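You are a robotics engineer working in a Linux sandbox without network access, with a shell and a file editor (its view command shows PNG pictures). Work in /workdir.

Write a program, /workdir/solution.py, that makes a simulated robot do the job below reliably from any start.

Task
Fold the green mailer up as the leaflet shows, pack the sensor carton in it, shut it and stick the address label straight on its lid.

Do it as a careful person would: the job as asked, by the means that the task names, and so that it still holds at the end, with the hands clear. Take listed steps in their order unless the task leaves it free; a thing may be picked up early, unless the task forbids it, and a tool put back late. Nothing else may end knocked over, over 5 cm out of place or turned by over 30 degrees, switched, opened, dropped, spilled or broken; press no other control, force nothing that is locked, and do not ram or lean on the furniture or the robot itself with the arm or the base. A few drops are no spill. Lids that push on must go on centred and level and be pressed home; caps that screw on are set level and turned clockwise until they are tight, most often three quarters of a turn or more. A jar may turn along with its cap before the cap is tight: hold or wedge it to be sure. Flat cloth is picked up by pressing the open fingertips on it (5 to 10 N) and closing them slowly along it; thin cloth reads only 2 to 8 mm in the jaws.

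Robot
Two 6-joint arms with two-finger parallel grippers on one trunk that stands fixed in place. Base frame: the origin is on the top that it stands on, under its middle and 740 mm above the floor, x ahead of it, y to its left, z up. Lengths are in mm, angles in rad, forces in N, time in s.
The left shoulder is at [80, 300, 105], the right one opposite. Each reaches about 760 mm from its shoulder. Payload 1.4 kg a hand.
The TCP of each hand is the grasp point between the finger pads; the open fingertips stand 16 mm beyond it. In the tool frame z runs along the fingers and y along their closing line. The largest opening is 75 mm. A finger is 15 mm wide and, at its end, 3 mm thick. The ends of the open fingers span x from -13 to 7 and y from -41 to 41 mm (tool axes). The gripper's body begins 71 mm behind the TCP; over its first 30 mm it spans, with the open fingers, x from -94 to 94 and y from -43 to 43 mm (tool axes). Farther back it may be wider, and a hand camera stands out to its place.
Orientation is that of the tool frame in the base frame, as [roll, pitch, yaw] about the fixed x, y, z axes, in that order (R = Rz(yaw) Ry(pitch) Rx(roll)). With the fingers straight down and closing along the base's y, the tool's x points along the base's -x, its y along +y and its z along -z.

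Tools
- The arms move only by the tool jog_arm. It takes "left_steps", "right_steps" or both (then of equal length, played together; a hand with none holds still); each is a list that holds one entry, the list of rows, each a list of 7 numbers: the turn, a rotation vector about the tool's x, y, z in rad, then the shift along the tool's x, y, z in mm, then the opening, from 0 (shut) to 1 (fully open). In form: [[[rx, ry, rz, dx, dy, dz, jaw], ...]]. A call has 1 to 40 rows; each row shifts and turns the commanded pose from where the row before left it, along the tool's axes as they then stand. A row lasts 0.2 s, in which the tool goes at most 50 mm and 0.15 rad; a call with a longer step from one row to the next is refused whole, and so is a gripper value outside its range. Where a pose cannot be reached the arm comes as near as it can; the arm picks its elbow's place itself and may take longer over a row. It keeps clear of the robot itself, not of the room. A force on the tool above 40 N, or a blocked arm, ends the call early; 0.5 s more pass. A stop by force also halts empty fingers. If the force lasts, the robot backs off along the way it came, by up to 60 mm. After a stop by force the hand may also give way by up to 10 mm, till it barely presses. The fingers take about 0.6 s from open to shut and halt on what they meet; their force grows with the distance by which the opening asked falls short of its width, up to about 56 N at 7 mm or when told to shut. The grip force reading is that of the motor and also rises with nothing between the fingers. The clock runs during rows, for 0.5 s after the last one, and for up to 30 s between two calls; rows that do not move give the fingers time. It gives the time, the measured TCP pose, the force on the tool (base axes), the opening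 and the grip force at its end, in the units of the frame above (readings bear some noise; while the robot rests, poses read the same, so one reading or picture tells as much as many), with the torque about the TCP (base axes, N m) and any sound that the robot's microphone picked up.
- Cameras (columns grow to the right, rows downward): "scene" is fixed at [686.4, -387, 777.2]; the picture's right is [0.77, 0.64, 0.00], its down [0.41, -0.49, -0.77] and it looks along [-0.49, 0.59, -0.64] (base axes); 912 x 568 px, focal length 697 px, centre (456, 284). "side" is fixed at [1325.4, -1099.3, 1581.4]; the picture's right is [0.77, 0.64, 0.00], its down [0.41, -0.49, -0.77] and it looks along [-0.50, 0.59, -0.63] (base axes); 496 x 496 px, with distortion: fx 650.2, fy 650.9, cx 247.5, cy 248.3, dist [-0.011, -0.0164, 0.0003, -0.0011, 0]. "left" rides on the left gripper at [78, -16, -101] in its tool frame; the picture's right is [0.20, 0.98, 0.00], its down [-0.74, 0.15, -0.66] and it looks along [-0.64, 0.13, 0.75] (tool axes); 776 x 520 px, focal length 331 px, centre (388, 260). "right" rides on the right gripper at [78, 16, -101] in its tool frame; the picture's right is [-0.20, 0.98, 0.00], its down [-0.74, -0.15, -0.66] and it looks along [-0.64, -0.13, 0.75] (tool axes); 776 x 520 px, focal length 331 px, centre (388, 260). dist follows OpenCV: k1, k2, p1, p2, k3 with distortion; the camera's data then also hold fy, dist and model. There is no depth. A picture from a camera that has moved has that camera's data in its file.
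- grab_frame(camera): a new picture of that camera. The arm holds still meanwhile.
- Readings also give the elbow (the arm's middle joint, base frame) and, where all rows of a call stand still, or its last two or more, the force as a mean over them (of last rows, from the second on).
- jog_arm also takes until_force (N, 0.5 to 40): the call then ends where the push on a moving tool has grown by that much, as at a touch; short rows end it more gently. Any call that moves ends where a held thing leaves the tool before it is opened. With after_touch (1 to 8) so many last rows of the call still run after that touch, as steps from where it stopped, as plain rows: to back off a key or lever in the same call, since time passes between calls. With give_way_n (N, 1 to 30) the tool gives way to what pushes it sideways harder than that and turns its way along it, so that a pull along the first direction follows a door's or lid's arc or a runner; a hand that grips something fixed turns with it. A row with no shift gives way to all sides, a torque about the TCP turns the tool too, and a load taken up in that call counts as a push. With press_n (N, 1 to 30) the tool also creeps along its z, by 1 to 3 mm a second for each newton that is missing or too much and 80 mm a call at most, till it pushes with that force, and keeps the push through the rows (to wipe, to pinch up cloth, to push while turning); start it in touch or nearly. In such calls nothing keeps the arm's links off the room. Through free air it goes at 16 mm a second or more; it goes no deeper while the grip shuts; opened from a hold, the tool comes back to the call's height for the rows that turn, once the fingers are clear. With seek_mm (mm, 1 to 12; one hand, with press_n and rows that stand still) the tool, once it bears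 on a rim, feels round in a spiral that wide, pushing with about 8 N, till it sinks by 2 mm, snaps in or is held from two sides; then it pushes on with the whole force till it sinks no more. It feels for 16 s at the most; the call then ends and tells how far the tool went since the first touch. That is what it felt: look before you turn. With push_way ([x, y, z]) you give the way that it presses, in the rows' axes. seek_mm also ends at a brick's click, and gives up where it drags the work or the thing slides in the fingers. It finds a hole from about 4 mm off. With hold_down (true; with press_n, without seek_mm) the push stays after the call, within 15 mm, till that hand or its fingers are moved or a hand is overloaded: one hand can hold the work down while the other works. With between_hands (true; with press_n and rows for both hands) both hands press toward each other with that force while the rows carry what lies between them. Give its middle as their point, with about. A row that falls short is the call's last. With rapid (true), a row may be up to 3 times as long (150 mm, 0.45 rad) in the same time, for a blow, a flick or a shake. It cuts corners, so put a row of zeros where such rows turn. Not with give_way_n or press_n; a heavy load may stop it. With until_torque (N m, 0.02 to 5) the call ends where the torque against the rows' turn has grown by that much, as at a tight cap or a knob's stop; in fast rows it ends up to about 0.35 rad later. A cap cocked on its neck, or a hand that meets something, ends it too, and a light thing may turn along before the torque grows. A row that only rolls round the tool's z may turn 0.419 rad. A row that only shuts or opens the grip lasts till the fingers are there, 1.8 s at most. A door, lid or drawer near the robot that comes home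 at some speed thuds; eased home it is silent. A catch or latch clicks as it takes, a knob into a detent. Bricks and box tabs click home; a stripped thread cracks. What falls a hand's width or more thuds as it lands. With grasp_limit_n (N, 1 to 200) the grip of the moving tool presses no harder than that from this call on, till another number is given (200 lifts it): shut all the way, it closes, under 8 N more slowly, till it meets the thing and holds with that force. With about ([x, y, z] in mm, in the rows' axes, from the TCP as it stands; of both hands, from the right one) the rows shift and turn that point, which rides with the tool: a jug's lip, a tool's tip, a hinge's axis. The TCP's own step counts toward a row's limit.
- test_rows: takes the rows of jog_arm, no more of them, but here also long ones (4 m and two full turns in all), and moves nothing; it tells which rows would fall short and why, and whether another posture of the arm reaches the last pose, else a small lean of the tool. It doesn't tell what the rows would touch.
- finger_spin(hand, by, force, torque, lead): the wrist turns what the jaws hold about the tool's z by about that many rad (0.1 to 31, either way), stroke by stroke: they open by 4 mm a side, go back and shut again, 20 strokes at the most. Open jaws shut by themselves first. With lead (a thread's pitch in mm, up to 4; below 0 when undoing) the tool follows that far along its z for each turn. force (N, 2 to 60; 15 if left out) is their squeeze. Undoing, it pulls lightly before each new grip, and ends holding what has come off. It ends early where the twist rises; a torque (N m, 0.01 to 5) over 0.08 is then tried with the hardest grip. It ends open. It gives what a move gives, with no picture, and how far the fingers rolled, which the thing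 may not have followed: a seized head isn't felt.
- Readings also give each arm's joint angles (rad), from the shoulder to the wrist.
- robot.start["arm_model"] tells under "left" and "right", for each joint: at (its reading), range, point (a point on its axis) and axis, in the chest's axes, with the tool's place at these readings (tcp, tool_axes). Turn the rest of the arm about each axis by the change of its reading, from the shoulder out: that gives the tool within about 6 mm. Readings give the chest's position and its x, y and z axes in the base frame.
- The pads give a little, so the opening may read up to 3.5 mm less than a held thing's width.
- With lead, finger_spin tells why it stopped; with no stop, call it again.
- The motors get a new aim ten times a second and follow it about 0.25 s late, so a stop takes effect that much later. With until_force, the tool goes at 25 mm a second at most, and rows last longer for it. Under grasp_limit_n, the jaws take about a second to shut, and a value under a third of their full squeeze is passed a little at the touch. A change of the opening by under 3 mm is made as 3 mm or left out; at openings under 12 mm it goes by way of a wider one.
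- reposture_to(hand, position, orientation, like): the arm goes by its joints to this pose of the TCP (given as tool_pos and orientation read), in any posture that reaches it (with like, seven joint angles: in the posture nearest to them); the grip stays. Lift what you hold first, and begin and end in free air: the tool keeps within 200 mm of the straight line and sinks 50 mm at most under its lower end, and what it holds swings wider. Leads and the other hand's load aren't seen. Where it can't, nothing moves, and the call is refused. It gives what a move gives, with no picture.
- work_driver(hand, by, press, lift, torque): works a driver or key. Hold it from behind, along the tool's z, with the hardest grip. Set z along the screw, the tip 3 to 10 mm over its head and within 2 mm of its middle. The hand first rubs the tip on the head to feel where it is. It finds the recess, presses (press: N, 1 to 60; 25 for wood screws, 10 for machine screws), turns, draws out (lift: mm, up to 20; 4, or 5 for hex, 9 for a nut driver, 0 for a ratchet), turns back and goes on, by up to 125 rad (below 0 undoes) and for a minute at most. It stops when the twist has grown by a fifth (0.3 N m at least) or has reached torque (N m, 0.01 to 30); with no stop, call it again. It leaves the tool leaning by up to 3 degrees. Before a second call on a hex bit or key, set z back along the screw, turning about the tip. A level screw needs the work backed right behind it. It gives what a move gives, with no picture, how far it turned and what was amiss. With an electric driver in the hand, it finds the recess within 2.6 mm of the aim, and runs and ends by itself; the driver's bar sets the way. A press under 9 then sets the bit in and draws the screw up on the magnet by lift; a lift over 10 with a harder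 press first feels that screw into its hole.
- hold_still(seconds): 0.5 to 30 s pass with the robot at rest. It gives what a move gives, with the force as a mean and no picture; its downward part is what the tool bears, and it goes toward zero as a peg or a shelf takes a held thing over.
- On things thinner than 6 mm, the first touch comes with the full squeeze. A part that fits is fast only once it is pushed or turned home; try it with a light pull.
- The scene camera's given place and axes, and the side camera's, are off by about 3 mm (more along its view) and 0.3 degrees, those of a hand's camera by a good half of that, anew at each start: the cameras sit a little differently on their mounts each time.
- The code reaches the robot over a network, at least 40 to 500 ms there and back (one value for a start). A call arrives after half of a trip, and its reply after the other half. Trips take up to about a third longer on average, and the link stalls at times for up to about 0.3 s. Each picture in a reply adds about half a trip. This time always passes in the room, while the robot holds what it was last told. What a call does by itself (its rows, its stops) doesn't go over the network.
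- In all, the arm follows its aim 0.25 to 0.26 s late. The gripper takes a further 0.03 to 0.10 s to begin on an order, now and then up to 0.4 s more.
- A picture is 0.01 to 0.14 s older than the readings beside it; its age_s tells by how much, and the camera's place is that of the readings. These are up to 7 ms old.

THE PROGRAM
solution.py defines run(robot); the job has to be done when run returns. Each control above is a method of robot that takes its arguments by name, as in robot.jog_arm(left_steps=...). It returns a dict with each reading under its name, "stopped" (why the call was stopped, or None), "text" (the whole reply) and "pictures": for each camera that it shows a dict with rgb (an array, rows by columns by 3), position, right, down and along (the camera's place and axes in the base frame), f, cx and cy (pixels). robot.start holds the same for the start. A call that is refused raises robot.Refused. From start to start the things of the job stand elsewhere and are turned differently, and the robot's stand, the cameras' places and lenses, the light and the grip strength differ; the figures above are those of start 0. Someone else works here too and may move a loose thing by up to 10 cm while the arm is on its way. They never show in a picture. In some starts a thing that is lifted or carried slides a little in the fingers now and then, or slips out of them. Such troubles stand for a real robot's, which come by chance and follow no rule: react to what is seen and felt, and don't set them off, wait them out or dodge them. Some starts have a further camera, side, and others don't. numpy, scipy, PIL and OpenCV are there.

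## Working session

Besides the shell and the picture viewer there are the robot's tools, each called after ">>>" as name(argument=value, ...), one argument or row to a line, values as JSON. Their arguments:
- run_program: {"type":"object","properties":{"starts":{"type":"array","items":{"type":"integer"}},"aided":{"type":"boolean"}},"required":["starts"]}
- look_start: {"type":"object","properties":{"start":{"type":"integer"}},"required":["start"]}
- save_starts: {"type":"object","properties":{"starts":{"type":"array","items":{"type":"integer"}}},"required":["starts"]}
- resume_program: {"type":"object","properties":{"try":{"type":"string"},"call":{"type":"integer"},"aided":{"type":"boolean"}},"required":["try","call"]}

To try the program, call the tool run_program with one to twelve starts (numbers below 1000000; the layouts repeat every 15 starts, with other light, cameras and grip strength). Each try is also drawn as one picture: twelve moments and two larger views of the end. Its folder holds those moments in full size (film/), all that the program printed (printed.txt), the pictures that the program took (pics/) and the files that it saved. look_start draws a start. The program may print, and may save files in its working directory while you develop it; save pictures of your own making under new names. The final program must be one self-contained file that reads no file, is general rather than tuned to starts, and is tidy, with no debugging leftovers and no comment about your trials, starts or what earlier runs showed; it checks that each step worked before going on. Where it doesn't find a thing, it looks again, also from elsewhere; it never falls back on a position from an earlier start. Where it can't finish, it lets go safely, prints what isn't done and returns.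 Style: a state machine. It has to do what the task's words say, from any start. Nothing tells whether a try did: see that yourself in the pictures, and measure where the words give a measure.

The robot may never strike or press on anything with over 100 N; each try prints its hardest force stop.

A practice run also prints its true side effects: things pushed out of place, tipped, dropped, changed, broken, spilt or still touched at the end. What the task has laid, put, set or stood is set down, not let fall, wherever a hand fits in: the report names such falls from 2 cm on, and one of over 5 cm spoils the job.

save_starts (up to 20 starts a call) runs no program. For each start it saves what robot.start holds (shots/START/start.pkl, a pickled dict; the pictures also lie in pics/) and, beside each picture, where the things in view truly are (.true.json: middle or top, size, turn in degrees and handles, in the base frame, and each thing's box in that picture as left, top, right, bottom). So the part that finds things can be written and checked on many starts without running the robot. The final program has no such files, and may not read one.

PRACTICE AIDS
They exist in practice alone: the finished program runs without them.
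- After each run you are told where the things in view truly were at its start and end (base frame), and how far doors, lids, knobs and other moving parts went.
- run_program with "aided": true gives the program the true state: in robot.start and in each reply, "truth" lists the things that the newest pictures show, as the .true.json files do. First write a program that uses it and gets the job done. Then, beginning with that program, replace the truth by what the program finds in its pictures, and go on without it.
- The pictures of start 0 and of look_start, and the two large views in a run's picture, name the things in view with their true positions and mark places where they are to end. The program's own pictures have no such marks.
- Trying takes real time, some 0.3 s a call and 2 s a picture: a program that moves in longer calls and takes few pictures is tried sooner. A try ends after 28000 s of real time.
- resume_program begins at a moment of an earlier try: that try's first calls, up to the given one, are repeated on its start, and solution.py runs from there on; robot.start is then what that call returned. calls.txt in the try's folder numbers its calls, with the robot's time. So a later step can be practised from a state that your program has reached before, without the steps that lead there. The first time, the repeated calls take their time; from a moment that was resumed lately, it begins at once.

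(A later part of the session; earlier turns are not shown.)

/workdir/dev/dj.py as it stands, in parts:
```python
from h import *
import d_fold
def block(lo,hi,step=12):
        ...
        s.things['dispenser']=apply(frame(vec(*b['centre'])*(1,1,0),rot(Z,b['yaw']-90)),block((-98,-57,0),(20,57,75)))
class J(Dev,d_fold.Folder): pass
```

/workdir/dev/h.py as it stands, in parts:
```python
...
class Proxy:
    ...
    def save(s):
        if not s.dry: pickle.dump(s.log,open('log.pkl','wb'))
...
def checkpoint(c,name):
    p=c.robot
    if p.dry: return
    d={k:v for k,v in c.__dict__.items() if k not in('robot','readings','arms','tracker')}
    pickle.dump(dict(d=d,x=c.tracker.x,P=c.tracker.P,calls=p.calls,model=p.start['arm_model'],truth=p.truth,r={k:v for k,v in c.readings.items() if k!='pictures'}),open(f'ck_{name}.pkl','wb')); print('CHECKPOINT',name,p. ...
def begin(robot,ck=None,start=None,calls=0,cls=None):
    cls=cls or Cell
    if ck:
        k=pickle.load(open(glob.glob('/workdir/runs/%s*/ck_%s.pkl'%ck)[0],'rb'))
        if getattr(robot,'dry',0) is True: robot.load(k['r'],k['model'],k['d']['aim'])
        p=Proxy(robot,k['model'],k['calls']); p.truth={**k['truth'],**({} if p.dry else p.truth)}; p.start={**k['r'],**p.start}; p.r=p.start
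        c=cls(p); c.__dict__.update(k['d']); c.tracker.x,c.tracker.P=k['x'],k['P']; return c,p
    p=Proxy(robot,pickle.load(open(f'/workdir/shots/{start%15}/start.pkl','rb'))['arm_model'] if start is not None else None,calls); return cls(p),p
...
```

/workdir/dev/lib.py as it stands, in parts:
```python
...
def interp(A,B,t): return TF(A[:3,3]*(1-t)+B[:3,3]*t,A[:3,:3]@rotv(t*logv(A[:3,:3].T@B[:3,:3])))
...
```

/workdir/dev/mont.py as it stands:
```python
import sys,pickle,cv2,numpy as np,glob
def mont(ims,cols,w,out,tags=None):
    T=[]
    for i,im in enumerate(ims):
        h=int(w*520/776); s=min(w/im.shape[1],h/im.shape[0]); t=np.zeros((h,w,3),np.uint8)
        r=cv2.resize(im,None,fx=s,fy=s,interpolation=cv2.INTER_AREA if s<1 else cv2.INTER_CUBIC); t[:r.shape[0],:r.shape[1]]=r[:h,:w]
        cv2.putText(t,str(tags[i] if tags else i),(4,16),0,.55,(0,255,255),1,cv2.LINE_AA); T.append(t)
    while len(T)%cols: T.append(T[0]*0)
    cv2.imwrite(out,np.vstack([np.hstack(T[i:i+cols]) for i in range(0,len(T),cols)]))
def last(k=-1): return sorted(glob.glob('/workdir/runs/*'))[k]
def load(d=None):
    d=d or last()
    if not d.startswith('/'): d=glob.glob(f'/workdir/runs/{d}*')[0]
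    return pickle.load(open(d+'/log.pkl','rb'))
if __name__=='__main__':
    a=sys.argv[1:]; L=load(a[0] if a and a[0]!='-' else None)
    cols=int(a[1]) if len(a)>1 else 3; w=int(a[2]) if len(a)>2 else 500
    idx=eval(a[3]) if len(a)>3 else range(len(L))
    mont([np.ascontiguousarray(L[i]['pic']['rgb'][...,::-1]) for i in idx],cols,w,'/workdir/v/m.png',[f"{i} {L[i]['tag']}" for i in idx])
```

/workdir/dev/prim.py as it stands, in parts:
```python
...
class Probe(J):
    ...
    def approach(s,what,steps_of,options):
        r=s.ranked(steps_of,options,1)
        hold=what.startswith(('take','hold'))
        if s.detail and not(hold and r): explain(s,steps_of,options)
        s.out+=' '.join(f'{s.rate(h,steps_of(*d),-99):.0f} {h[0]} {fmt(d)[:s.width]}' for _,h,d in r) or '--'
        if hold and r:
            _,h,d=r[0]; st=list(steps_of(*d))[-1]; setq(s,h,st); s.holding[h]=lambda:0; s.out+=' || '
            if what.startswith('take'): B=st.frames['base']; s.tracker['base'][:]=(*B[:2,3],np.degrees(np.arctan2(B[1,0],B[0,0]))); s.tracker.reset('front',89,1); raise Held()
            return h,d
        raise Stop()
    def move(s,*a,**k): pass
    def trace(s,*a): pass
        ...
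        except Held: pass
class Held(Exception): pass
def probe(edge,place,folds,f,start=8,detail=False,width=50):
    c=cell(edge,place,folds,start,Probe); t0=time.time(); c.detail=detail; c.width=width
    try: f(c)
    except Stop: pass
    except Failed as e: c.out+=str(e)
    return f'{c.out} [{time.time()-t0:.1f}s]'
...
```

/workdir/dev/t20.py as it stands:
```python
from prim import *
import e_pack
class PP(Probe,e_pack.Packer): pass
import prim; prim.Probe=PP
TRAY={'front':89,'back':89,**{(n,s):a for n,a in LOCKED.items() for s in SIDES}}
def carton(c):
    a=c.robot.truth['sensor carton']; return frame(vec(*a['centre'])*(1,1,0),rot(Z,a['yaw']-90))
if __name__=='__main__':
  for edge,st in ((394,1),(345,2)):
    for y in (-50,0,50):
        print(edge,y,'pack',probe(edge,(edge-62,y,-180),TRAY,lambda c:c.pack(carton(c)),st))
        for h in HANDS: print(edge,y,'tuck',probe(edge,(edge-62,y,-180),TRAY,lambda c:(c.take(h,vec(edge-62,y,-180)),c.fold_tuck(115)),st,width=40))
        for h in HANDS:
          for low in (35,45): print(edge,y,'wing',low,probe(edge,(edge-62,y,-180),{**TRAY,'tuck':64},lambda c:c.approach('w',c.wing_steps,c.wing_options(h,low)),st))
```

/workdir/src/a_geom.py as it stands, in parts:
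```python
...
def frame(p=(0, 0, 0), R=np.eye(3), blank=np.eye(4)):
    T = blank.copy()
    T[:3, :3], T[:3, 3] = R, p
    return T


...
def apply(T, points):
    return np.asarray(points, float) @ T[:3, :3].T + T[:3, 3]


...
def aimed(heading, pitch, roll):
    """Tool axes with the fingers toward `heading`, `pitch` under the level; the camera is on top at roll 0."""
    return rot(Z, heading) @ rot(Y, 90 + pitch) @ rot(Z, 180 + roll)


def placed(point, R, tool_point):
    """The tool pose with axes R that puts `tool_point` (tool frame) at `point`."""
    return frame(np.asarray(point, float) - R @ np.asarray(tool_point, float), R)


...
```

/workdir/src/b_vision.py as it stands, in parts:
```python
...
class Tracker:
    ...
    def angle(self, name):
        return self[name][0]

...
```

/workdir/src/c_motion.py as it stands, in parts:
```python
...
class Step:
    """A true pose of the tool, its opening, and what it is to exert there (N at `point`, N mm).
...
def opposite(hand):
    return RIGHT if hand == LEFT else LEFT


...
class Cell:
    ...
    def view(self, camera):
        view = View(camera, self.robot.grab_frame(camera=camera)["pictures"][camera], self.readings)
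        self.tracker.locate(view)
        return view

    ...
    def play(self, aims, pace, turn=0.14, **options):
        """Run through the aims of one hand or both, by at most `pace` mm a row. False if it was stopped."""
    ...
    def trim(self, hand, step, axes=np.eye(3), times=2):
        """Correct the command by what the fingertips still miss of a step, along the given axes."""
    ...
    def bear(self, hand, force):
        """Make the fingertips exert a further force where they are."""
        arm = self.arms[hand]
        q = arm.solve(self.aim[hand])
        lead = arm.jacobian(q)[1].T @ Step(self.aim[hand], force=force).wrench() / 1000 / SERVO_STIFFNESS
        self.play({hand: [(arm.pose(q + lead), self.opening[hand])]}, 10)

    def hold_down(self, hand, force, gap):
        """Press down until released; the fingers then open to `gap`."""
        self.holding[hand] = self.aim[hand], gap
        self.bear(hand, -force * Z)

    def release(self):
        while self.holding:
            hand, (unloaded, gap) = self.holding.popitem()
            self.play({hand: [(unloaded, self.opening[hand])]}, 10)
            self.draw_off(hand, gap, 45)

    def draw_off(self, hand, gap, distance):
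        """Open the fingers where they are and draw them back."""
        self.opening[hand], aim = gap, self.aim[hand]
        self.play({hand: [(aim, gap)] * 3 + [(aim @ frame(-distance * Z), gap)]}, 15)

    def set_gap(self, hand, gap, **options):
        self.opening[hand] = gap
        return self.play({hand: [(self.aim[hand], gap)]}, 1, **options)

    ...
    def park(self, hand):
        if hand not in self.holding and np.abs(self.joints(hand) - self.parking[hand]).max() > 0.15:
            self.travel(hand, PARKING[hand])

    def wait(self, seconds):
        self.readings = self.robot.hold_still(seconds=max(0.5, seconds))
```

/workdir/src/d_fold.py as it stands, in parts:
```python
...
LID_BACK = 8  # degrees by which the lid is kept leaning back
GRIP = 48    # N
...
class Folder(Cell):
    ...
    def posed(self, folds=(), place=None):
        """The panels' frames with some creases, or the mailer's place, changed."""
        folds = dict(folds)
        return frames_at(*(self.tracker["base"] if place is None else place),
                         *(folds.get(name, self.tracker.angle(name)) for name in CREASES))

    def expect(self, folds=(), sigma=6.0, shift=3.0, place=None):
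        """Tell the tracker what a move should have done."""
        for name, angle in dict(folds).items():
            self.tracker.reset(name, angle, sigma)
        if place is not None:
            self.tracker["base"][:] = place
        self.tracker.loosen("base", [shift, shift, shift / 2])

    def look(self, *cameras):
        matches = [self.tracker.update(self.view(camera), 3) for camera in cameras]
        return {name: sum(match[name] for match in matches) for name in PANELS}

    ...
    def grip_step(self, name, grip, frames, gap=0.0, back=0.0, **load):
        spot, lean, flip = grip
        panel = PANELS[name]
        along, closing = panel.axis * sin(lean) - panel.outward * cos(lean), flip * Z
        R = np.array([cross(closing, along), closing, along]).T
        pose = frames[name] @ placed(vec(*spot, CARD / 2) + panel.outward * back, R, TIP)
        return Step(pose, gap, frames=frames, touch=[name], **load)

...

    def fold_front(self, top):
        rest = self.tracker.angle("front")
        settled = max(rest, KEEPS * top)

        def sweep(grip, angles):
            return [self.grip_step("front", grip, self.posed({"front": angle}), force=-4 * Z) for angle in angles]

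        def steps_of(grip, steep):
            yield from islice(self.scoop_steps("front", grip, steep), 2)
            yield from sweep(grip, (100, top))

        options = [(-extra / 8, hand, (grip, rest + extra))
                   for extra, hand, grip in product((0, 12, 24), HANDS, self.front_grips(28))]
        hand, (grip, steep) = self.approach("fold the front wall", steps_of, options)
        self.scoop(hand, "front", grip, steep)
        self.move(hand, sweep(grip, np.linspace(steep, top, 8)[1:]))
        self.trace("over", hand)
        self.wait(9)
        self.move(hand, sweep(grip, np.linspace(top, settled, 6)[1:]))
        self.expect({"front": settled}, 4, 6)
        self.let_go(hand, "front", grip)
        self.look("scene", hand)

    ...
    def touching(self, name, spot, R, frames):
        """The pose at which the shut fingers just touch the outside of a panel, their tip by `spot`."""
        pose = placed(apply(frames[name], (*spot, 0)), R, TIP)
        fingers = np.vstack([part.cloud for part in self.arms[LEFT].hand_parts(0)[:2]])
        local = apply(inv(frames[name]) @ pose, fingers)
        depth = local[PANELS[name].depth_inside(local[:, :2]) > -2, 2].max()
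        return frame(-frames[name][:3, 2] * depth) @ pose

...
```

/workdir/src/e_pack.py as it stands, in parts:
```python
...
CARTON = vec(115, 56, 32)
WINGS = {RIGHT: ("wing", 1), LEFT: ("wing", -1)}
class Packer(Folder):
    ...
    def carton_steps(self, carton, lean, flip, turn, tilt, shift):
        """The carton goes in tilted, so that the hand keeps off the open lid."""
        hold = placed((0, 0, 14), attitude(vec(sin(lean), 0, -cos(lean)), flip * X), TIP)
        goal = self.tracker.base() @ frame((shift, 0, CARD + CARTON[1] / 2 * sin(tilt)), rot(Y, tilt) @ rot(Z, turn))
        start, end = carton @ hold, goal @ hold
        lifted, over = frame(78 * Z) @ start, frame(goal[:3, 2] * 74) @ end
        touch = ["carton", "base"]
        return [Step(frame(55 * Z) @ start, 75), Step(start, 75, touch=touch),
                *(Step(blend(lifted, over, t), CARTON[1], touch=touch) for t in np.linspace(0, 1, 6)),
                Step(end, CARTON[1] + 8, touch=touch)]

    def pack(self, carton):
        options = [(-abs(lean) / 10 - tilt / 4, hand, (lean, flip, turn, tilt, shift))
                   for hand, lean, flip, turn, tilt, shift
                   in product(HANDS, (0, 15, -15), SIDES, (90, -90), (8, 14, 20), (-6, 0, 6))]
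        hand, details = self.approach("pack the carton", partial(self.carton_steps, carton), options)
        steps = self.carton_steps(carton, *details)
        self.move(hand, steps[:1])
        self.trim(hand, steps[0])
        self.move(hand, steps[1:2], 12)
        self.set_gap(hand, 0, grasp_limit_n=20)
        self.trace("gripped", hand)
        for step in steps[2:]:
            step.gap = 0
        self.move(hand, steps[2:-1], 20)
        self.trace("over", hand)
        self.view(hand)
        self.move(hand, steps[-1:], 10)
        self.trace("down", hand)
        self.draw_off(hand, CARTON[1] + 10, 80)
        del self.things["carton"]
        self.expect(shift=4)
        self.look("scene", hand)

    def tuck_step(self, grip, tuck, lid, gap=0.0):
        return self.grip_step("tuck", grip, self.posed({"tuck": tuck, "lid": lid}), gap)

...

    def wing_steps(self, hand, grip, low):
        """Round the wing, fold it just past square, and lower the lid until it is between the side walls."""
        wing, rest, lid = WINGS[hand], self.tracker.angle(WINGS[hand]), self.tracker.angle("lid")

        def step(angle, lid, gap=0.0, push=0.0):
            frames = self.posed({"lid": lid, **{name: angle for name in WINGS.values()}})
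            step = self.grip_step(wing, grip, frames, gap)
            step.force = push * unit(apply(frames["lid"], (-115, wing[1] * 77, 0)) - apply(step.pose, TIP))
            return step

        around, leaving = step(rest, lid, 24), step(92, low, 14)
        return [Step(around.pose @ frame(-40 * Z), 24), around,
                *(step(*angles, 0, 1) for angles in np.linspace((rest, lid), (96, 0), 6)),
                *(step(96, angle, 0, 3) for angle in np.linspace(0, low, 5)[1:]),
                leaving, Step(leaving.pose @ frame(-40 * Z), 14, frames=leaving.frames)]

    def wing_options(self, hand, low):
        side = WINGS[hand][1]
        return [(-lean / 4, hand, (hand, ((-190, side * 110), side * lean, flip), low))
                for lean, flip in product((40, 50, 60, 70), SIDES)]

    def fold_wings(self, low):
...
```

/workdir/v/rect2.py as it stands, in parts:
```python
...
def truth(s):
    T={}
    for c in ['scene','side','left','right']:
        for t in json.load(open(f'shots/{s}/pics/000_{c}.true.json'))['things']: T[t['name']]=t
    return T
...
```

```bash
cd /workdir; python3 - <<'E'
s=open('src/e_pack.py').read()
s=s.replace("placed((0, 0, 14)","placed((0, 0, 17)").replace("(8, 14, 20), (-6, 0, 6))]","(6, 10, 14), (-8, -4, 0, 4))]").replace("CARTON[1] + 8, touch","CARTON[1] + 5, touch")
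a=s.index("    def tuck_step("); b=s.index("    def wing_steps(")
tuck='''    def brace(self, hand):
        """Hold the mailer down by the top of a side wall."""
        side = WINGS[hand][1]

        def steps_of(heading, pitch, roll):
            base = self.tracker.base()
            R = base[:3, :3] @ aimed(-side * (90 + heading), pitch, side * roll)
            down = placed(apply(base, (-15, side * 84.5, WALL + 7)), R, TIP)
            return [Step(frame(18 * Z - R[:, 2] * 20) @ down), Step(frame(5 * Z) @ down),
                    *[Step(frame(-3 * Z) @ down, force=-2 * Z)] * 3]

        options = [(-heading / 10 - abs(roll - 180) / 30, hand, (heading, pitch, roll))
                   for heading, pitch, roll in product((0, 15, 30), (25, 35, 45), (180, 135, 225, 90, 270))]
        _, details = self.approach("brace the mailer", steps_of, options)
        steps = steps_of(*details)
        self.move(hand, steps[:2], 10)
        self.trim(hand, steps[1])
        self.move(hand, steps[2:], 10)
        self.hold_down(hand, 17, 0)
        self.trace("braces", hand)

    def tuck_step(self, grip, tuck, lid, gap=0.0):
        return self.grip_step("tuck", grip, self.posed({"tuck": tuck, "lid": lid}), gap)

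    def fold_tuck(self, top):
        """The other hand holds the mailer; the tuck flap is gripped at its side and rolled over."""
        hand, rest, lid = opposite(*self.holding), self.tracker.angle("tuck"), self.tracker.angle("lid")
        side, settled = WINGS[hand][1], max(rest, 0.56 * top)

        def steps_of(grip):
            around, leaving = self.tuck_step(grip, rest, lid, 24), self.tuck_step(grip, settled, lid, 20)
            return [Step(around.pose @ frame(-45 * Z), 24), around,
                    *(self.tuck_step(grip, angle, lid) for angle in np.linspace(rest, top, 7)),
                    leaving, Step(leaving.pose @ frame(-40 * Z), 20, frames=leaving.frames)]

        options = [(0, hand, (((-250, side * 54), -side * lean, flip),))
                   for lean, flip in product((100, 90, 75, 60, 45, 30), SIDES)]
        hand, details = self.approach("fold the tuck flap", steps_of, options)
        steps = steps_of(*details)
        self.move(hand, steps[:2], 12)
        self.set_gap(hand, 0, grasp_limit_n=GRIP)
        self.trace("gripped", hand)
        self.move(hand, steps[3:-2])
        self.trace("over", hand)
        self.view(hand); self.view("scene")
        self.wait(6)
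        self.move(hand, [self.tuck_step(*details, angle, lid) for angle in np.linspace(top, settled, 4)])
        self.draw_off(hand, 20, 40)
        self.expect({"tuck": settled, "lid": lid}, 6, 2)
        self.look("scene", hand)

'''
s=s[:a]+s[b:]+"\n"+tuck
s=s.replace("product((40, 50, 60, 70), SIDES)]","product((35, 40, 45, 50, 55, 60), SIDES)]").replace("(-lean / 4, hand, (hand,","(0, hand, (hand,")
open('src/e_pack.py','w').write(s)
E
cd dev; sed -i "s/hold=what.startswith(('take','hold'))/hold=what.startswith(('take','hold','brace'))/" prim.py; python3 - <<'E'
s=open('/workdir/dev/prim.py').read()
s=s.replace("            return h,d\n","            if what.startswith('brace'): raise Held()\n            return h,d\n",1).replace("class Held(Exception)","    def brace(s,*a):\n        try: super().brace(*a)\n        except Held: pass\nclass Held(Exception)")
open('/workdir/dev/prim.py','w').write(s)
E
cat > t21.py <<'E'
from t20 import *
edge,st,y=394,1,0
print(edge,y,'pack',probe(edge,(edge-62,y,-180),TRAY,lambda c:c.pack(carton(c)),st,True))
for low in (35,42): print(edge,y,'wing',low,probe(edge,(edge-62,0,-180),{**TRAY},lambda c:c.approach('w',c.wing_steps,c.wing_options(LEFT,low)),st,True))
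for y in (0,50): print(edge,y,'tuck',probe(edge,(edge-62,y,-180),{**TRAY,'lid':35,('wing',1):88,('wing',-1):88},lambda c:(c.brace(LEFT),c.fold_tuck(103)),st,True))
E
python3 t21.py 2>&1 | cut -c1-220
```

```text
     r (15,-1,-90,10,0) . . . . . . . . -0:rootA/FR
     l (15,-1,90,10,0) 9:j3 . 4:j3 12:j3 . . . . -0:rootB/FR
     l (0,1,-90,10,0) 6:robot -1:robot 3:j3 6:j3 9:j3 10:j3 11:j3 11:j3 -0:rootB/FR
     r (0,1,90,10,0) . -0:robot 10:j3 . . . . 11:j3 -1:rail/w-
394 0 pack -- [11.6s]
     l ('left',((-190,-110),-45,-1),35) 11:j3 . . . . . . 11:rootB/TU 11:rootB/TU 11:rootB/TU 11:rootB/TU 11:rootB/TU 8:j2 10:j4
     l ('left',((-190,-110),-50,-1),35) 9:j3 . . . . . 10:rootB/TU 3:rootB/TU 3:rootB/TU 3:rootB/TU 3:rootB/TU 3:rootB/TU 5:rootB/TU .
     l ('left',((-190,-110),-40,-1),35) . . . . . . . . . . . 6:j2 3:j2 5:j2
     l ('left',((-190,-110),-35,-1),35) . . . . . . . . . . 12:j2 -1:cam/table -3:cam/table -3:j2
394 0 wing 35 8 l ('left',((-190,-110),-45,-1),35) [1.4s]
     l ('left',((-190,-110),-50,-1),42) 9:j3 . . . . . 10:rootB/TU 3:rootB/TU 3:rootB/TU 3:rootB/TU 3:rootB/TU 3:rootB/TU 5:j2 8:j4
     l ('left',((-190,-110),-55,-1),42) 7:j3 . . 12:rootB/TU 10:rootB/TU 7:rootB/TU 2:rootB/TU -4:rootB/TU -4:rootB/TU -4:rootB/TU -4:rootB/TU -4:rootB/TU -3:rootB/TU .
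     l ('left',((-190,-110),-45,-1),42) 11:j3 . . . . . . 11:rootB/TU 11:rootB/TU 11:rootB/TU 11:rootB/TU -3:cam/table -4:cam/table -2:cam/table
     l ('left',((-190,-110),-60,-1),42) 4:j3 12:rootA/TU 5:rootA/TU 4:rootB/TU 3:rootB/TU -1:rootB/TU -6:rootB/TU -7:rootB/TU -7:rootB/TU -7:rootB/TU -7:rootB/TU -7:rootB/TU -7:rootB/TU .
394 0 wing 42 3 l ('left',((-190,-110),-50,-1),42) [1.3s]
     r (((-250,54),-90,1),) -0:j4 4:j2 4:j2 -1:j2 -5:j2 -8:j2 -9:j2 -8:j2 -22:j5 -8:j2 -10:j2
     r (((-250,54),-90,-1),) -31:j5 -31:j5 -31:j5 -14:j5 3:j5 8:j4 8:j4 8:j4 8:j4 8:j4 -0:j4
     r (((-250,54),-75,-1),) . -2:j5 -2:j5 6:j2 2:j2 -1:j2 -2:j2 -18:j3 -33:j3 -1:j2 -5:j2
     r (((-250,54),-100,1),) -92:j3 -42:j3 -42:j3 -45:j3 -37:j3 -3:j3 -14:j5 -48:j5 -61:j5 -1:j2 -31:j3
394 0 tuck 16 l (0,25,180) || -- [1.1s]
     r (((-250,54),-75,-1),) -4:j5 -11:j5 -11:j5 -0:j5 5:j2 3:j2 2:j2 -10:j3 -21:j3 2:j2 -3:j2
     r (((-250,54),-90,1),) 4:j2 7:j2 7:j2 3:j2 -1:j2 -3:j2 -4:j2 -5:j5 -22:j5 -4:j2 -8:j2
     r (((-250,54),-90,-1),) -31:j5 -31:j5 -31:j5 -14:j5 3:j5 10:rootA/w+ 10:rootA/w+ 10:rootB/w+ 9:rootB/w+ 10:rootB/w+ 10:j4
     r (((-250,54),-100,1),) -40:j3 -13:j3 -13:j3 -10:j3 -3:j3 2:j2 3:j2 -21:j5 -44:j5 2:j2 1:j2
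394 50 tuck 16 l (0,25,180) || -- [1.1s]
```

```bash
cd /workdir; python3 - <<'E'
s=open('src/e_pack.py').read()
a=s.index("    def tuck_step(")
s=s[:a]+'''    def tuck_steps(self, heading, roll, first, last):
        """A fingertip bends the tuck flap past square and then draws it down behind the front wall."""
        lid, rest, panel = self.tracker.angle("lid"), self.tracker.angle("tuck"), PANELS["tuck"]
        stages = [(lid, rest - 22, 0)] + [(lid + (50 - lid) * t, rest + (112 - rest) * t, -1)
                                          for t in np.linspace(0, 1, 8)] + [(58, 112, 3), (66, 112, 3), (73, 110, 3)]
        steps = []
        for lid, tuck, pull in stages:
            pitch = np.interp(lid + tuck, (40, 160), (first, last))
            frames = self.posed({"lid": lid, "tuck": tuck})
            pose = self.touching("tuck", (-225 - 31, 0), self.tracker.base()[:3, :3] @ aimed(180 + heading, pitch, roll), frames)
            push = max(0, panel.stiffness * min(tuck - rest, 0.44 * tuck + 7) / 31)
            force = frames["tuck"][:3, :3] @ vec(-pull * min(push, 1), 0, push)
            steps.append(Step(pose, force=force, frames=self.posed({"lid": lid, "tuck": max(tuck, rest)}), touch=["tuck"]))
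        return [Step(steps[0].pose @ frame(-30 * Z))] + steps

    def tuck_in(self):
        hand = opposite(*self.holding)
        side = WINGS[hand][1]
        options = [(-abs(heading) / 10, hand, (side * heading, side * roll, first, last)) for heading, roll, first, last
                   in product((0, 15, 30), (90, -90, 135, -135, 180), (85, 75), (35, 45, 55))]
        hand, details = self.approach("tuck the flap in", self.tuck_steps, options)
        steps = self.tuck_steps(*details)
        for i, step in enumerate(steps):
            self.move(hand, [step], 8)
            if i == 9: self.trim(hand, step)
            self.trace("tuck %d" % i, hand)
            if i in (5, 9, 12): self.view(hand); self.view("scene")
        self.move(hand, [Step(steps[-1].pose @ frame(-40 * Z))], 10)
        self.expect({"lid": 72, "tuck": 97}, 5, 3)
        self.look("scene", hand)

    def shut_steps(self, heading, pitch, roll):
        R, lid = self.tracker.base()[:3, :3] @ aimed(180 + heading, pitch, roll), self.tracker.angle("lid")
        steps = []
        for angle, push in [(lid - 15, 0), *((angle, 6) for angle in np.linspace(lid, 92, 4))]:
            frames = self.posed({"lid": angle, "tuck": 90})
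            steps.append(Step(self.touching("lid", (-205, 0), R, frames), force=push * frames["lid"][:3, 2],
                              frames=self.posed({"lid": max(angle, lid)}), touch=["lid", "tuck"]))
        return steps

    def shut_lid(self):
        self.release()
        options = [(pitch / 10 - heading / 10, hand, (WINGS[hand][1] * heading, pitch, WINGS[hand][1] * roll))
                   for hand, heading, pitch, roll in product(HANDS, (0, 30), (85, 70, 55), (180, 135, -135))]
        hand, details = self.approach("shut the lid", self.shut_steps, options)
        steps = self.shut_steps(*details)
        self.move(hand, steps, 6)
        self.trace("down", hand)
        self.bear(hand, -10 * Z)
        self.trace("pressed", hand)
        self.wait(8)
        self.move(hand, steps[:1], 8)
        self.expect({"lid": 89, "tuck": 90}, 4, 3)
        self.look("scene", hand)
'''
s=s.replace("placed((0, 0, 17)","placed((0, 0, 19)").replace('''                Step(end, CARTON[1] + 5, touch=touch)]''','''                Step(end, CARTON[1] + 5, frames=self.posed({"lid": -LID_BACK}), touch=touch)]''')
s=s.replace("self.draw_off(hand, CARTON[1] + 10, 80)","self.draw_off(hand, CARTON[1] + 6, 70)")
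open('src/e_pack.py','w').write(s)
s=open('src/d_fold.py').read()
s=s.replace('''    def fold_front(self, top):''','''    def carry_to(self, place):
        """Slide the mailer to a place with the hand that holds it, and let go."""
        (hand, (unloaded, gap)), before = self.holding.popitem(), self.tracker.base()
        self.expect(shift=5, place=place)
        self.play({hand: [(unloaded, 0), (self.tracker.base() @ inv(before) @ unloaded, 0)]}, 12)
        self.draw_off(hand, gap, 45)
        self.look("scene", hand)

    def fold_front(self, top):''')
open('src/d_fold.py','w').write(s)
E
cd dev; sed -i 's/^import d_fold$/import d_fold,e_pack/; s/class J(Dev,d_fold.Folder)/class J(Dev,e_pack.Packer)/' dj.py; sed -i '/^class PP/d; /^import prim; prim.Probe/d' t20.py; cat > t21.py <<'E'
from t20 import *
W={('wing',1):88,('wing',-1):88}
for edge,st in ((394,1),(345,2)):
  y=0
  print(edge,y,'pack',probe(edge,(edge-62,y,-180),TRAY,lambda c:c.pack(carton(c)),st,0))
  for low in (35,): print(edge,y,'wing',low,probe(edge,(edge-62,0,-180),{**TRAY},lambda c:c.approach('w',c.wing_steps,c.wing_options(LEFT,low)),st,True))
  print(edge,y,'tuck',probe(edge,(edge-62,y,-180),{**TRAY,'lid':35,**W},lambda c:(c.brace(LEFT),c.tuck_in()),st,True))
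  print(edge,y,'shut',probe(edge,(edge-62,y,-180),{**TRAY,'lid':72,'tuck':97,**W},lambda c:c.shut_lid(),st,0))
E
python3 t21.py 2>&1 | cut -c1-220
```

```text
394 0 pack 2 r (0,-1,-90,6,4) [0.8s]
     l ('left',((-190,-110),-45,-1),35) 11:j3 . . . . . . 11:rootB/TU 11:rootB/TU 11:rootB/TU 11:rootB/TU 11:rootB/TU 8:j2 10:j4
     l ('left',((-190,-110),-50,-1),35) 9:j3 . . . . . 10:rootB/TU 3:rootB/TU 3:rootB/TU 3:rootB/TU 3:rootB/TU 3:rootB/TU 5:rootB/TU .
     l ('left',((-190,-110),-40,-1),35) . . . . . . . . . . . 6:j2 3:j2 5:j2
     l ('left',((-190,-110),-35,-1),35) . . . . . . . . . . 12:j2 -1:cam/table -3:cam/table -3:j2
394 0 wing 35 8 l ('left',((-190,-110),-45,-1),35) [1.2s]
     r (30,-90,75,35) 0:j3 7:j3 8:j3 8:j5 6:j5 5:j5 5:j5 6:j5 7:j5 9:j5 7:rootA/LI 4:rootA/LI 1:rootA/LI
     r (30,-90,75,45) 0:j3 7:j3 8:j3 8:j5 7:j5 5:j5 5:j5 5:j5 6:j5 7:j5 6:j5 3:rootA/LI 1:rootA/LI
     r (30,-90,75,55) 0:j3 7:j3 8:j3 8:j5 7:j5 6:j5 5:j5 5:j5 5:j5 6:j5 5:j5 2:rootA/LI 2:rootA/LI
     r (30,90,75,35) -5:j3 3:j3 5:j3 . . . . . . . . . .
394 0 tuck 16 l (0,25,180) || 0 r (30,-90,75,35) [3.9s]
394 0 shut 16 l (0,70,-180) [0.1s]
345 0 pack 2 l (0,-1,90,6,4) [0.7s]
     l ('left',((-190,-110),-45,-1),35) . . . . . . . 11:rootB/TU 11:rootB/TU 11:rootB/TU 11:rootB/TU 7:j4 9:j4 6:j4
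     l ('left',((-190,-110),-50,-1),35) . . . . . . 10:rootB/TU 3:rootB/TU 3:rootB/TU 3:rootB/TU 3:rootB/TU 3:rootB/TU 5:rootB/TU 11:j4
     l ('left',((-190,-110),-55,-1),35) 10:j3 . . 12:rootB/TU 10:rootB/TU 7:rootB/TU 2:rootB/TU -4:rootB/TU -4:rootB/TU -4:rootB/TU -4:rootB/TU -4:rootB/TU -3:rootB/TU .
     l ('left',((-190,-110),-60,-1),35) 8:j3 12:rootA/TU 5:rootA/TU 4:rootB/TU 3:rootB/TU -1:rootB/TU -6:rootB/TU -7:rootB/TU -7:rootB/TU -7:rootB/TU -7:rootB/TU -7:rootB/TU -7:rootB/TU .
345 0 wing 35 6 l ('left',((-190,-110),-45,-1),35) [0.8s]
     r (30,-135,75,35) -3:j3 5:j3 6:j3 . . . . . . . 10:rootB/LI 7:rootB/LI 5:rootB/LI
     r (30,-135,75,45) -3:j3 5:j3 6:j3 12:j3 . . . . . . 10:rootA/LI 7:rootB/LI 7:rootB/LI
     r (30,-135,75,55) -3:j3 5:j3 6:j3 10:j3 . . . . . 11:rootB/LI 8:rootB/LI 7:rootB/LI 6:rootB/LI
     r (30,90,75,35) -3:j3 4:j3 5:j3 . . . . . . . . . .
345 0 tuck 16 l (0,25,180) || -- [3.1s]
345 0 shut 16 l (0,70,-180) [0.1s]
```

```bash
cd /workdir; python3 - <<'E'
s=open('src/e_pack.py').read()
s=s.replace("def tuck_steps(self, heading, roll, first, last):","def tuck_steps(self, first, last):")
s=s.replace("            pitch = np.interp(lid + tuck, (40, 160), (first, last))\n","            heading, pitch, roll = first + (last - first) * np.clip((lid + tuck - 40) / 120, 0, 1)\n")
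s=s.replace('''        options = [(-abs(heading) / 10, hand, (side * heading, side * roll, first, last)) for heading, roll, first, last
                   in product((0, 15, 30), (90, -90, 135, -135, 180), (85, 75), (35, 45, 55))]''','''        options = [(-(first[0] + last[0]) / 30, hand, (vec(*first, roll) * (side, 1, side), vec(*last, roll) * (side, 1, side)))
                   for first, last, roll in product(((30, 75), (50, 68), (70, 58)), ((25, 40), (45, 40), (25, 52)), (90, 135, 180, 225))]''')
open('src/e_pack.py','w').write(s)
E
cd dev; cat > t21.py <<'E'
from t20 import *
W={('wing',1):88,('wing',-1):88}
for edge,st in ((394,1),(345,2)):
  y=0
  print(edge,y,'tuck',probe(edge,(edge-62,y,-180),{**TRAY,'lid':35,**W},lambda c:(c.brace(LEFT),c.tuck_in()),st,True,90))
E
python3 t21.py 2>&1 | cut -c1-220
cat > exp.py <<'E'
from dj import *
from d_fold import *
CK=('030_start1','right')
def carton(c):
    a=c.robot.truth['sensor carton']; return frame(vec(*a['centre'])*(1,1,0),rot(Z,a['yaw']-90))
def run(robot):
    c,p=begin(robot,ck=CK,cls=J)
    try: go(c,p)
    finally: p.save()
def go(c,p):
    t=c.tracker
    c.carry_to(vec(c.table_edge-62,0,-180)); c.trace('centred')
    c.pack(carton(c)); c.trace('packed'); print(p.truth['sensor carton']); c.park(LEFT); c.park(RIGHT); c.look('scene'); checkpoint(c,'packed')
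    c.fold_wings(35); c.trace('wings'); checkpoint(c,'wings')
    c.brace(LEFT); checkpoint(c,'braced'); c.tuck_in(); c.trace('tucked'); checkpoint(c,'tucked')
    c.shut_lid(); c.trace('shut'); c.park(LEFT); c.park(RIGHT); c.wait(20); c.look('scene'); c.trace('end'); checkpoint(c,'shut')
E
python3 dry.py 030 2>&1 | tail -40 | cut -c1-200
```

```text
     r (array([70.,58.,135.]),array([25.,40.,13 . . . . . . . . . . . . .
     r (array([70.,58.,180.]),array([25.,40.,18 . . . . . . . . . . . . .
     r (array([70.,58.,135.]),array([25.,52.,13 . . . . . . . . . . . . .
     r (array([70.,58.,135.]),array([45.,40.,13 . . . . . . . . . . . . 12:rootB/LI
394 0 tuck 16 l (0,25,180) || 18 r (array([70.,58.,135.]),array([25.,40.,135.])) [2.7s]
     r (array([70.,58.,135.]),array([25.,40.,13 . . . . . . . . . . . . .
     r (array([70.,58.,180.]),array([25.,40.,18 . . . . . . . . . . . . .
     r (array([70.,58.,135.]),array([25.,52.,13 . . . . . . . . . . . . .
     r (array([70.,58.,135.]),array([45.,40.,13 . . . . . . . . . . . . 12:rootB/LI
345 0 tuck 16 l (0,25,180) || 18 r (array([70.,58.,135.]),array([25.,40.,135.])) [2.6s]
  centred 
  pack the carton (0,1,90,10,0) r [195.9 116.1  74. ] F[1. 0. 0.] gap 75.0/26 
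  gripped r [195.9 116.1  19. ] F[1. 0. 0.] gap 2.4/26 
  over r [16.1  0.1 99.4] F[1. 0. 0.] gap 2.4/26 
  down r [ 3.3  0.1 26.6] F[1. 0. 0.] gap 2.4/26 
  packed 
{'name': 'sensor carton', 'centre': [136.0, -116.0, 16.0], 'size': [115.0, 56.0, 32.0], 'yaw': 91.0, 'tilt': 0, 'foot_top_z': [0.0, 32.0]}
  wings {'left':('left',((-190,-110),-45,-1),35),'right':('right',((-190,110), l [  35.3 -407.8  145.3] F[-1.  1. 17.] gap 2.4/59 
  gripped l [ -58.6 -109.9  135. ] F[-1.  1. 17.] gap 2.4/59 
  gripped r [-59.3 110.1 135. ] F[1. 0. 0.] gap 2.4/26 
  square l [-27.6 -73.5 135.9] F[-1.  1. 17.] gap 2.4/59 
  lowered l [ 10.4 -73.5 104.6] F[-1.  1. 17.] gap 2.4/59 
  wings 
  brace the mailer (0,25,225) l [ -15.  -102.6   91.4] F[-1.  1. 17.] gap 2.4/59 
  braces l [  -3.4 -116.8   -4.6] F[-1.  1. 17.] gap 2.4/59 
  tuck the flap in (([70,58,135.]),([25,40,135.])) r [  6.7  15.  209. ] F[1. 0. 0.] gap 2.4/26 
  tuck 0 r [  6.7  15.  209. ] F[1. 0. 0.] gap 2.4/26 
  tuck 1 r [  1.3   0.1 183.5] F[1. 0. 0.] gap 2.4/26 
  tuck 2 r [ 14.2   0.1 181. ] F[1. 0. 0.] gap 2.4/26 
  tuck 3 r [ 26.7   0.1 172.7] F[1. 0. 0.] gap 2.4/26 
  tuck 4 r [ 35.8   0.1 163.5] F[1. 0. 0.] gap 2.4/26 
  tuck 5 r [ 42.7   0.1 152.1] F[1. 0. 0.] gap 2.4/26 
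  tuck 6 r [ 46.5   0.1 139. ] F[1. 0. 0.] gap 2.4/26 
  tuck 7 r [ 46.6   0.1 125.7] F[1. 0. 0.] gap 2.4/26 
  tuck 8 r [ 43.6   0.1 114.4] F[1. 0. 0.] gap 2.4/26 
  tuck 9 r [ 37.6   0.1 105.1] F[1. 0. 0.] gap 2.4/26 
  tuck 10 r [42.7  0.1 91.2] F[1. 0. 0.] gap 2.4/26 
  tuck 11 r [46.8  0.1 76.9] F[1. 0. 0.] gap 2.4/26 
  tuck 12 r [49.6  0.1 64.1] F[1. 0. 0.] gap 2.4/26 
  tucked 
  shut the lid (0,70,-180) l [ 11.7   0.1 117.1] F[-1.  1. 17.] gap 2.4/59 
  down l [31.8  0.1 63.3] F[-1.  1. 17.] gap 2.4/59 
  pressed l [ 45.2 -13.1  37.4] F[-1.  1. 17.] gap 2.4/59 
  shut 
  end 
dry ok, robot s 116.80000000000001 cpu 6.5
```

```bash
cd /workdir; sed -i 's/\[(58, 112, 3), (66, 112, 3), (73, 110, 3)\]/[(58, 112, 3), (65, 112, 3), (70, 110, 3)]/; s/self.expect({"lid": 72, "tuck": 97}/self.expect({"lid": 70, "tuck": 97}/' src/e_pack.py
```

```text
(no output)
```

>>> resume_program(
  try="030_start1",
  call=277,
  aided=true,
)

```text
start 1: the program crashed; ended at 792 s after 48 calls; force stops 0; side effects: post box right dust is still touched; picture: runs/031_start1/film.png
truly, at the start (base frame, mm): green mailer middle [199.0, 242.0, 2.0], turned 103.0 degrees; sensor carton middle [136.0, -116.0, 16.0], turned 91.0 degrees; green mailer inside top [195.0, 241.0, 3.0], turned 103.0 degrees; address label middle [124.0, 554.0, 75.0], turned 91.0 degrees; green mailer front wall middle [282.0, 262.0, 2.0], turned to 0.0 degrees (shut 90.0, open 0.0); green mailer right front ear middle [256.0, 368.0, 2.0], turned to -0.0 degrees (shut 90.0, open 0.0); green mailer left front ear middle [307.0, 154.0, 2.0], turned to -0.0 degrees (shut 90.0, open 0.0); green mailer right outer wall middle [172.0, 356.0, 2.0], turned to -0.0 degrees (shut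 90.0, open 0.0); green mailer left outer wall middle [226.0, 127.0, 2.0], turned to -0.0 degrees (shut 90.0, open 0.0); green mailer right wall top middle [164.0, 388.0, 2.0], turned to 0.0 degrees (shut 90.0, open 0.0); green mailer left wall top middle [234.0, 96.0, 2.0], turned to 0.0 degrees (shut 90.0, open 0.0); green mailer right inner wall middle [157.0, 418.0, 2.0], turned to 0.0 degrees (shut 90.0, open 0.0); green mailer left inner wall middle [241.0, 65.0, 2.0], turned to 0.0 degrees (shut 90.0, open 0.0); green mailer back wall middle [116.0, 222.0, 2.0], turned to -0.0 degrees (shut 90.0, open 0.0); green mailer right back ear middle [92.0, 329.0, 2.0], turned to 0.0 degrees (shut 90.0, open 0.0); green mailer left back ear middle [143.0, 115.0, 2.0], turned to 0.0 degrees (shut 90.0, open 0.0)
truly, at the end (base frame, mm): green mailer middle [264.0, -237.0, 80.0], turned -66.0 degrees; sensor carton middle [140.0, -106.0, 16.0], turned 91.0 degrees; green mailer inside top [267.0, -237.0, 78.0], turned -66.0 degrees; address label middle [124.0, 554.0, 75.0], turned 91.0 degrees; green mailer right lid wing middle [398.0, -254.0, 130.0], turned to 74.5 degrees (shut 90.0, open 0.0); green mailer right wall top middle [340.0, -279.0, 137.0], turned to 80.0 degrees (shut 90.0, open 0.0); green mailer lid middle [378.0, -186.0, 82.0], turned to 2.6 degrees (shut 90.0, open 0.0); green mailer right inner wall middle [317.0, -290.0, 124.0], turned to 99.2 degrees (shut 90.0, open 0.0); green mailer right outer wall middle [319.0, -297.0, 126.0], turned to 89.6 degrees (shut 90.0, open 0.0); green mailer right back ear middle [334.0, -299.0, 97.0], turned to 89.5 degrees (shut 90.0, open 0.0); green mailer right front ear middle [299.0, -291.0, 150.0], turned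 to 89.5 degrees (shut 90.0, open 0.0); green mailer tuck flap middle [437.0, -144.0, 118.0], turned to -1.5 degrees (shut 90.0, open 0.0); green mailer back wall middle [316.0, -229.0, 46.0], turned to 89.9 degrees (shut 90.0, open 0.0); green mailer front wall middle [254.0, -215.0, 139.0], turned to 89.5 degrees (shut 90.0, open 0.0); green mailer left lid wing middle [335.0, -107.0, 62.0], turned to 51.3 degrees (shut 90.0, open 0.0); green mailer left wall top middle [276.0, -135.0, 73.0], turned to 78.5 degrees (shut 90.0, open 0.0)
truly, parts that move: green mailer front wall turns from 90 (shut) to 0 (open) degrees: 0 at the start, 0 to 89.5 on the way, 89.5 at the end; green mailer right front ear turns from 90 (shut) to 0 (open) degrees: -0 at the start, -0 to 90 on the way, 89.5 at the end; green mailer left front ear turns from 90 (shut) to 0 (open) degrees: -0 at the start, -0 to 89.7 on the way, 89.5 at the end; green mailer right outer wall turns from 90 (shut) to 0 (open) degrees: -0 at the start, -0 to 90.4 on the way, 89.6 at the end; green mailer left outer wall turns from 90 (shut) to 0 (open) degrees: -0 at the start, -0 to 90.2 on the way, 89.6 at the end; green mailer right wall top turns from 90 (shut) to 0 (open) degrees: 0 at the start, 0 to 80 on the way, 80 at the end; green mailer left wall top turns from 90 (shut) to 0 (open) degrees: 0 at the start, 0 to 79.8 on the way, 78.5 at the end; green mailer right inner wall turns from 90 (shut) to 0 (open) degrees: 0 at the start, -0.1 to 110.3 on the way, 99.2 at the end
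ulder); short by 23.0 mm and 0.0 rad)', 'stops so far: 1']
   look 19 l [ 0 33] err [  9. 234. -27.] [w+=88] [w-=88]
   ADOPT
  brace the mailer (0,25,225) l [-237.7 -237.9  193.7] F[-1.  1. -1.] gap 0.0/10 FR=89 fe+=90 fe-=90 o+=90 o-=90 t+=80 t-=78 i+=99 i-=101 BA=90 be+=90 be-=90 | [ 275. -227. -155.] 53 c320
  TEXT 321 None ['stops so far: 1']
  TEXT 322 None ['stops so far: 1']
  TEXT 323 None ['stops so far: 1']
  TEXT 324 None ['stops so far: 1']
  TEXT 325 None ['stops so far: 1']
  braces l [-237.  -169.1  -22.8] F[16. -8.  6.] gap 0.0/10 FR=90 fe+=90 fe-=90 o+=90 o-=90 t+=80 t-=78 i+=99 i-=101 BA=90 be+=90 be-=90 LI=3 | [ 264. -237. -156.] 66 c325
CHECKPOINT braced 325
     r (array([50.,68.,180.]),array([45.,40.,18 -4:j3 4:j3 1:j3 0:j3 1:j3 4:j3 6:j3 8:j3 10:j3 . 11:rail/LI 9:rail/LI 8:rail/LI
     r (array([30.,75.,180.]),array([45.,40.,18 -4:j3 4:j3 1:j3 1:j3 3:j3 8:j3 11:j3 . . . 11:rail/LI 9:rail/LI 8:rail/LI
     r (array([30.,75.,135.]),array([25.,52.,13 -2:j3 6:j3 2:j3 2:j3 3:j3 7:j3 12:j3 9:j1 3:j1 -1:j1 -4:j1 -5:j1 -6:j1
     r (array([50.,68.,135.]),array([25.,52.,13 -2:j3 6:j3 2:j3 1:j3 1:j3 5:j3 9:j3 9:j1 3:j1 -1:j1 -4:j1 -5:j1 -6:j1
Traceback (most recent call last):
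  File "solution.py", line 3, in run
    def run(robot): exp.run(robot)
                    ~~~~~~~^^^^^^^
  File "/workdir/dev/exp.py", line 8, in run
    try: go(c,p)
         ~~^^^^^
  File "/workdir/dev/exp.py", line 15, in go
    c.brace(LEFT); checkpoint(c,'braced'); c.tuck_in(); c.trace('tucked'); checkpoint(c,'tucked')
                                           ~~~~~~~~~^^
  File "/workdir/src/e_pack.py", line 132, in tuck_in
    hand, details = self.approach("tuck the flap in", self.tuck_steps, options)
                    ~~~~~~~~~~~~~^^^^^^^^^^^^^^^^^^^^^^^^^^^^^^^^^^^^^^^^^^^^^^
  File "/workdir/src/d_fold.py", line 70, in approach
    hand, details = self.choose(what, steps_of, options)
                    ~~~~~~~~~~~^^^^^^^^^^^^^^^^^^^^^^^^^
  File "/workdir/dev/dj.py", line 27, in choose
    try: return super().choose(what,steps_of,options)
                ~~~~~~~~~~~~~~^^^^^^^^^^^^^^^^^^^^^^^
  File "/workdir/src/c_motion.py", line 193, in choose
    raise Failed("found no room to " + what)
c_motion.Failed: found no room to tuck the flap in
```

```bash
cd /workdir; head -32 runs/031_start1/printed.txt | sed 's/FR=[0-9]* fe+=90 fe-=90 o+=90 o-=90 t+=.. t-=.. i+=[0-9]* i-=[0-9]*//; s/be+=90 be-=90//' | cut -c1-230; cd dev; python3 mont.py 031 4 400 "range(2,18)"
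```

```text
   look 0 sl [47 91] err [-0.5  0.5  0.6] [w-=2]
  centred  BA=89  | [ 331.    5. -180.] 0 c281
   look 2 r [0 0] err [-0.5  0.5  0.6] [w-=2]
  pack the carton (0,1,90,10,0) r [195.8 119.1  75. ] F[-0.  0.  1.] gap 74.7/0  BA=89  | [ 331.    5. -180.] 0 c284
  gripped r [192.6 119.3  31.8] F[-2. -2. 10.] gap 0.0/14  BA=89  | [ 331.    5. -180.] 0 c287
  over r [18.5  1.4 98.7] F[-1. -2. -1.] gap 0.0/14  BA=89  | [ 331.    5. -180.] 0 c288
  down r [ 6.3  0.  29.2] F[-0.  1. -0.] gap 0.0/14  BA=89  | [ 331.    5. -180.] 0 c290
   look 4 sr [ 0 24] err [2.5 0.5 0.6] [w-=2]
  packed  BA=89  | [ 328.    5. -180.] 0 c293
{'name': 'sensor carton', 'centre': [140.0, -106.0, 16.0], 'size': [115.0, 56.0, 32.0], 'yaw': 91.0, 'tilt': 0, 'foot_top_z': [0.0, 32.0]}
   look 6 s [ 0 38] err [2.5 0.5 0.6] [w-=2]
CHECKPOINT packed 295
  wings {'left':('left',((-190,-110),-45,-1),35),'right':('right',((-190,110), l [  25.4 -401.8  144.3] F[-0.  1. -1.] gap 0.0/45  BA=89  | [ 328.    5. -180.] 0 c295
   look 7 l [55 57] err [-1.9 -1.3 -0.1] [w-=2]
   look 8 r [70 73] err [-1.1 -0.9  0.1] [w-=2]
  gripped l [ -58.8 -110.5  133.1] F[-2.  1.  0.] gap 1.9/59  BA=89  | [327.   6. 179.] 0 c301
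  gripped r [-57.1 110.9 131.8] F[ 2. -1. -1.] gap 1.9/59  BA=89  | [327.   6. 179.] 0 c301
  TEXT 302 stopped in row 15 (left hand): the arm was blocked (arm near the other arm); the commanded pose is now the measured one ['left hand out of reach, approached as far as the arm can: row 15 (row 15: the arm would meet the 
  square l [-28.8 -84.  134.4] F[-1. -0.  1.] gap 1.9/59  BA=89  | [ 329.    3. -180.] 0 c302
  TEXT 305 None ['left hand out of reach, approached as far as the arm can: row 2 (row 2: the arm would meet the other arm; short by 5.0 mm and 0.052 rad)', 'stops so far: 1']
  lowered l [-25.5 -80.9 133.4] F[-0.  1. -1.] gap 1.9/58  BA=89  LI=3 | [330.   8. 178.] 1 c305
  TEXT 308 None ['stops so far: 1']
  TEXT 309 None ['stops so far: 1']
  TEXT 310 None ['stops so far: 1']
   look 13 slr [  0 102] err [42.9 -2.9  2.1] LI+35 [w+=88] [w-=88]
   ADOPT
  wings  BA=89  | [284.   8. 178.] 4 c316
CHECKPOINT wings 316
  TEXT 317 None ['right hand out of reach, approached as far as the arm can: row 11 (row 11: joint 4 at its end (1 is at the shoulder); short by 7.0 mm and 0.017 rad)', 'stops so far: 1']
  TEXT 318 None ['left hand out of reach, approached as far as the arm can: row 5 (row 5: joint 4 at its end (1 is at the shoulder); short by 23.0 mm and 0.0 rad)', 'stops so far: 1']
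   look 19 l [ 0 33] err [  9. 234. -27.] [w+=88] [w-=88]
   ADOPT
```

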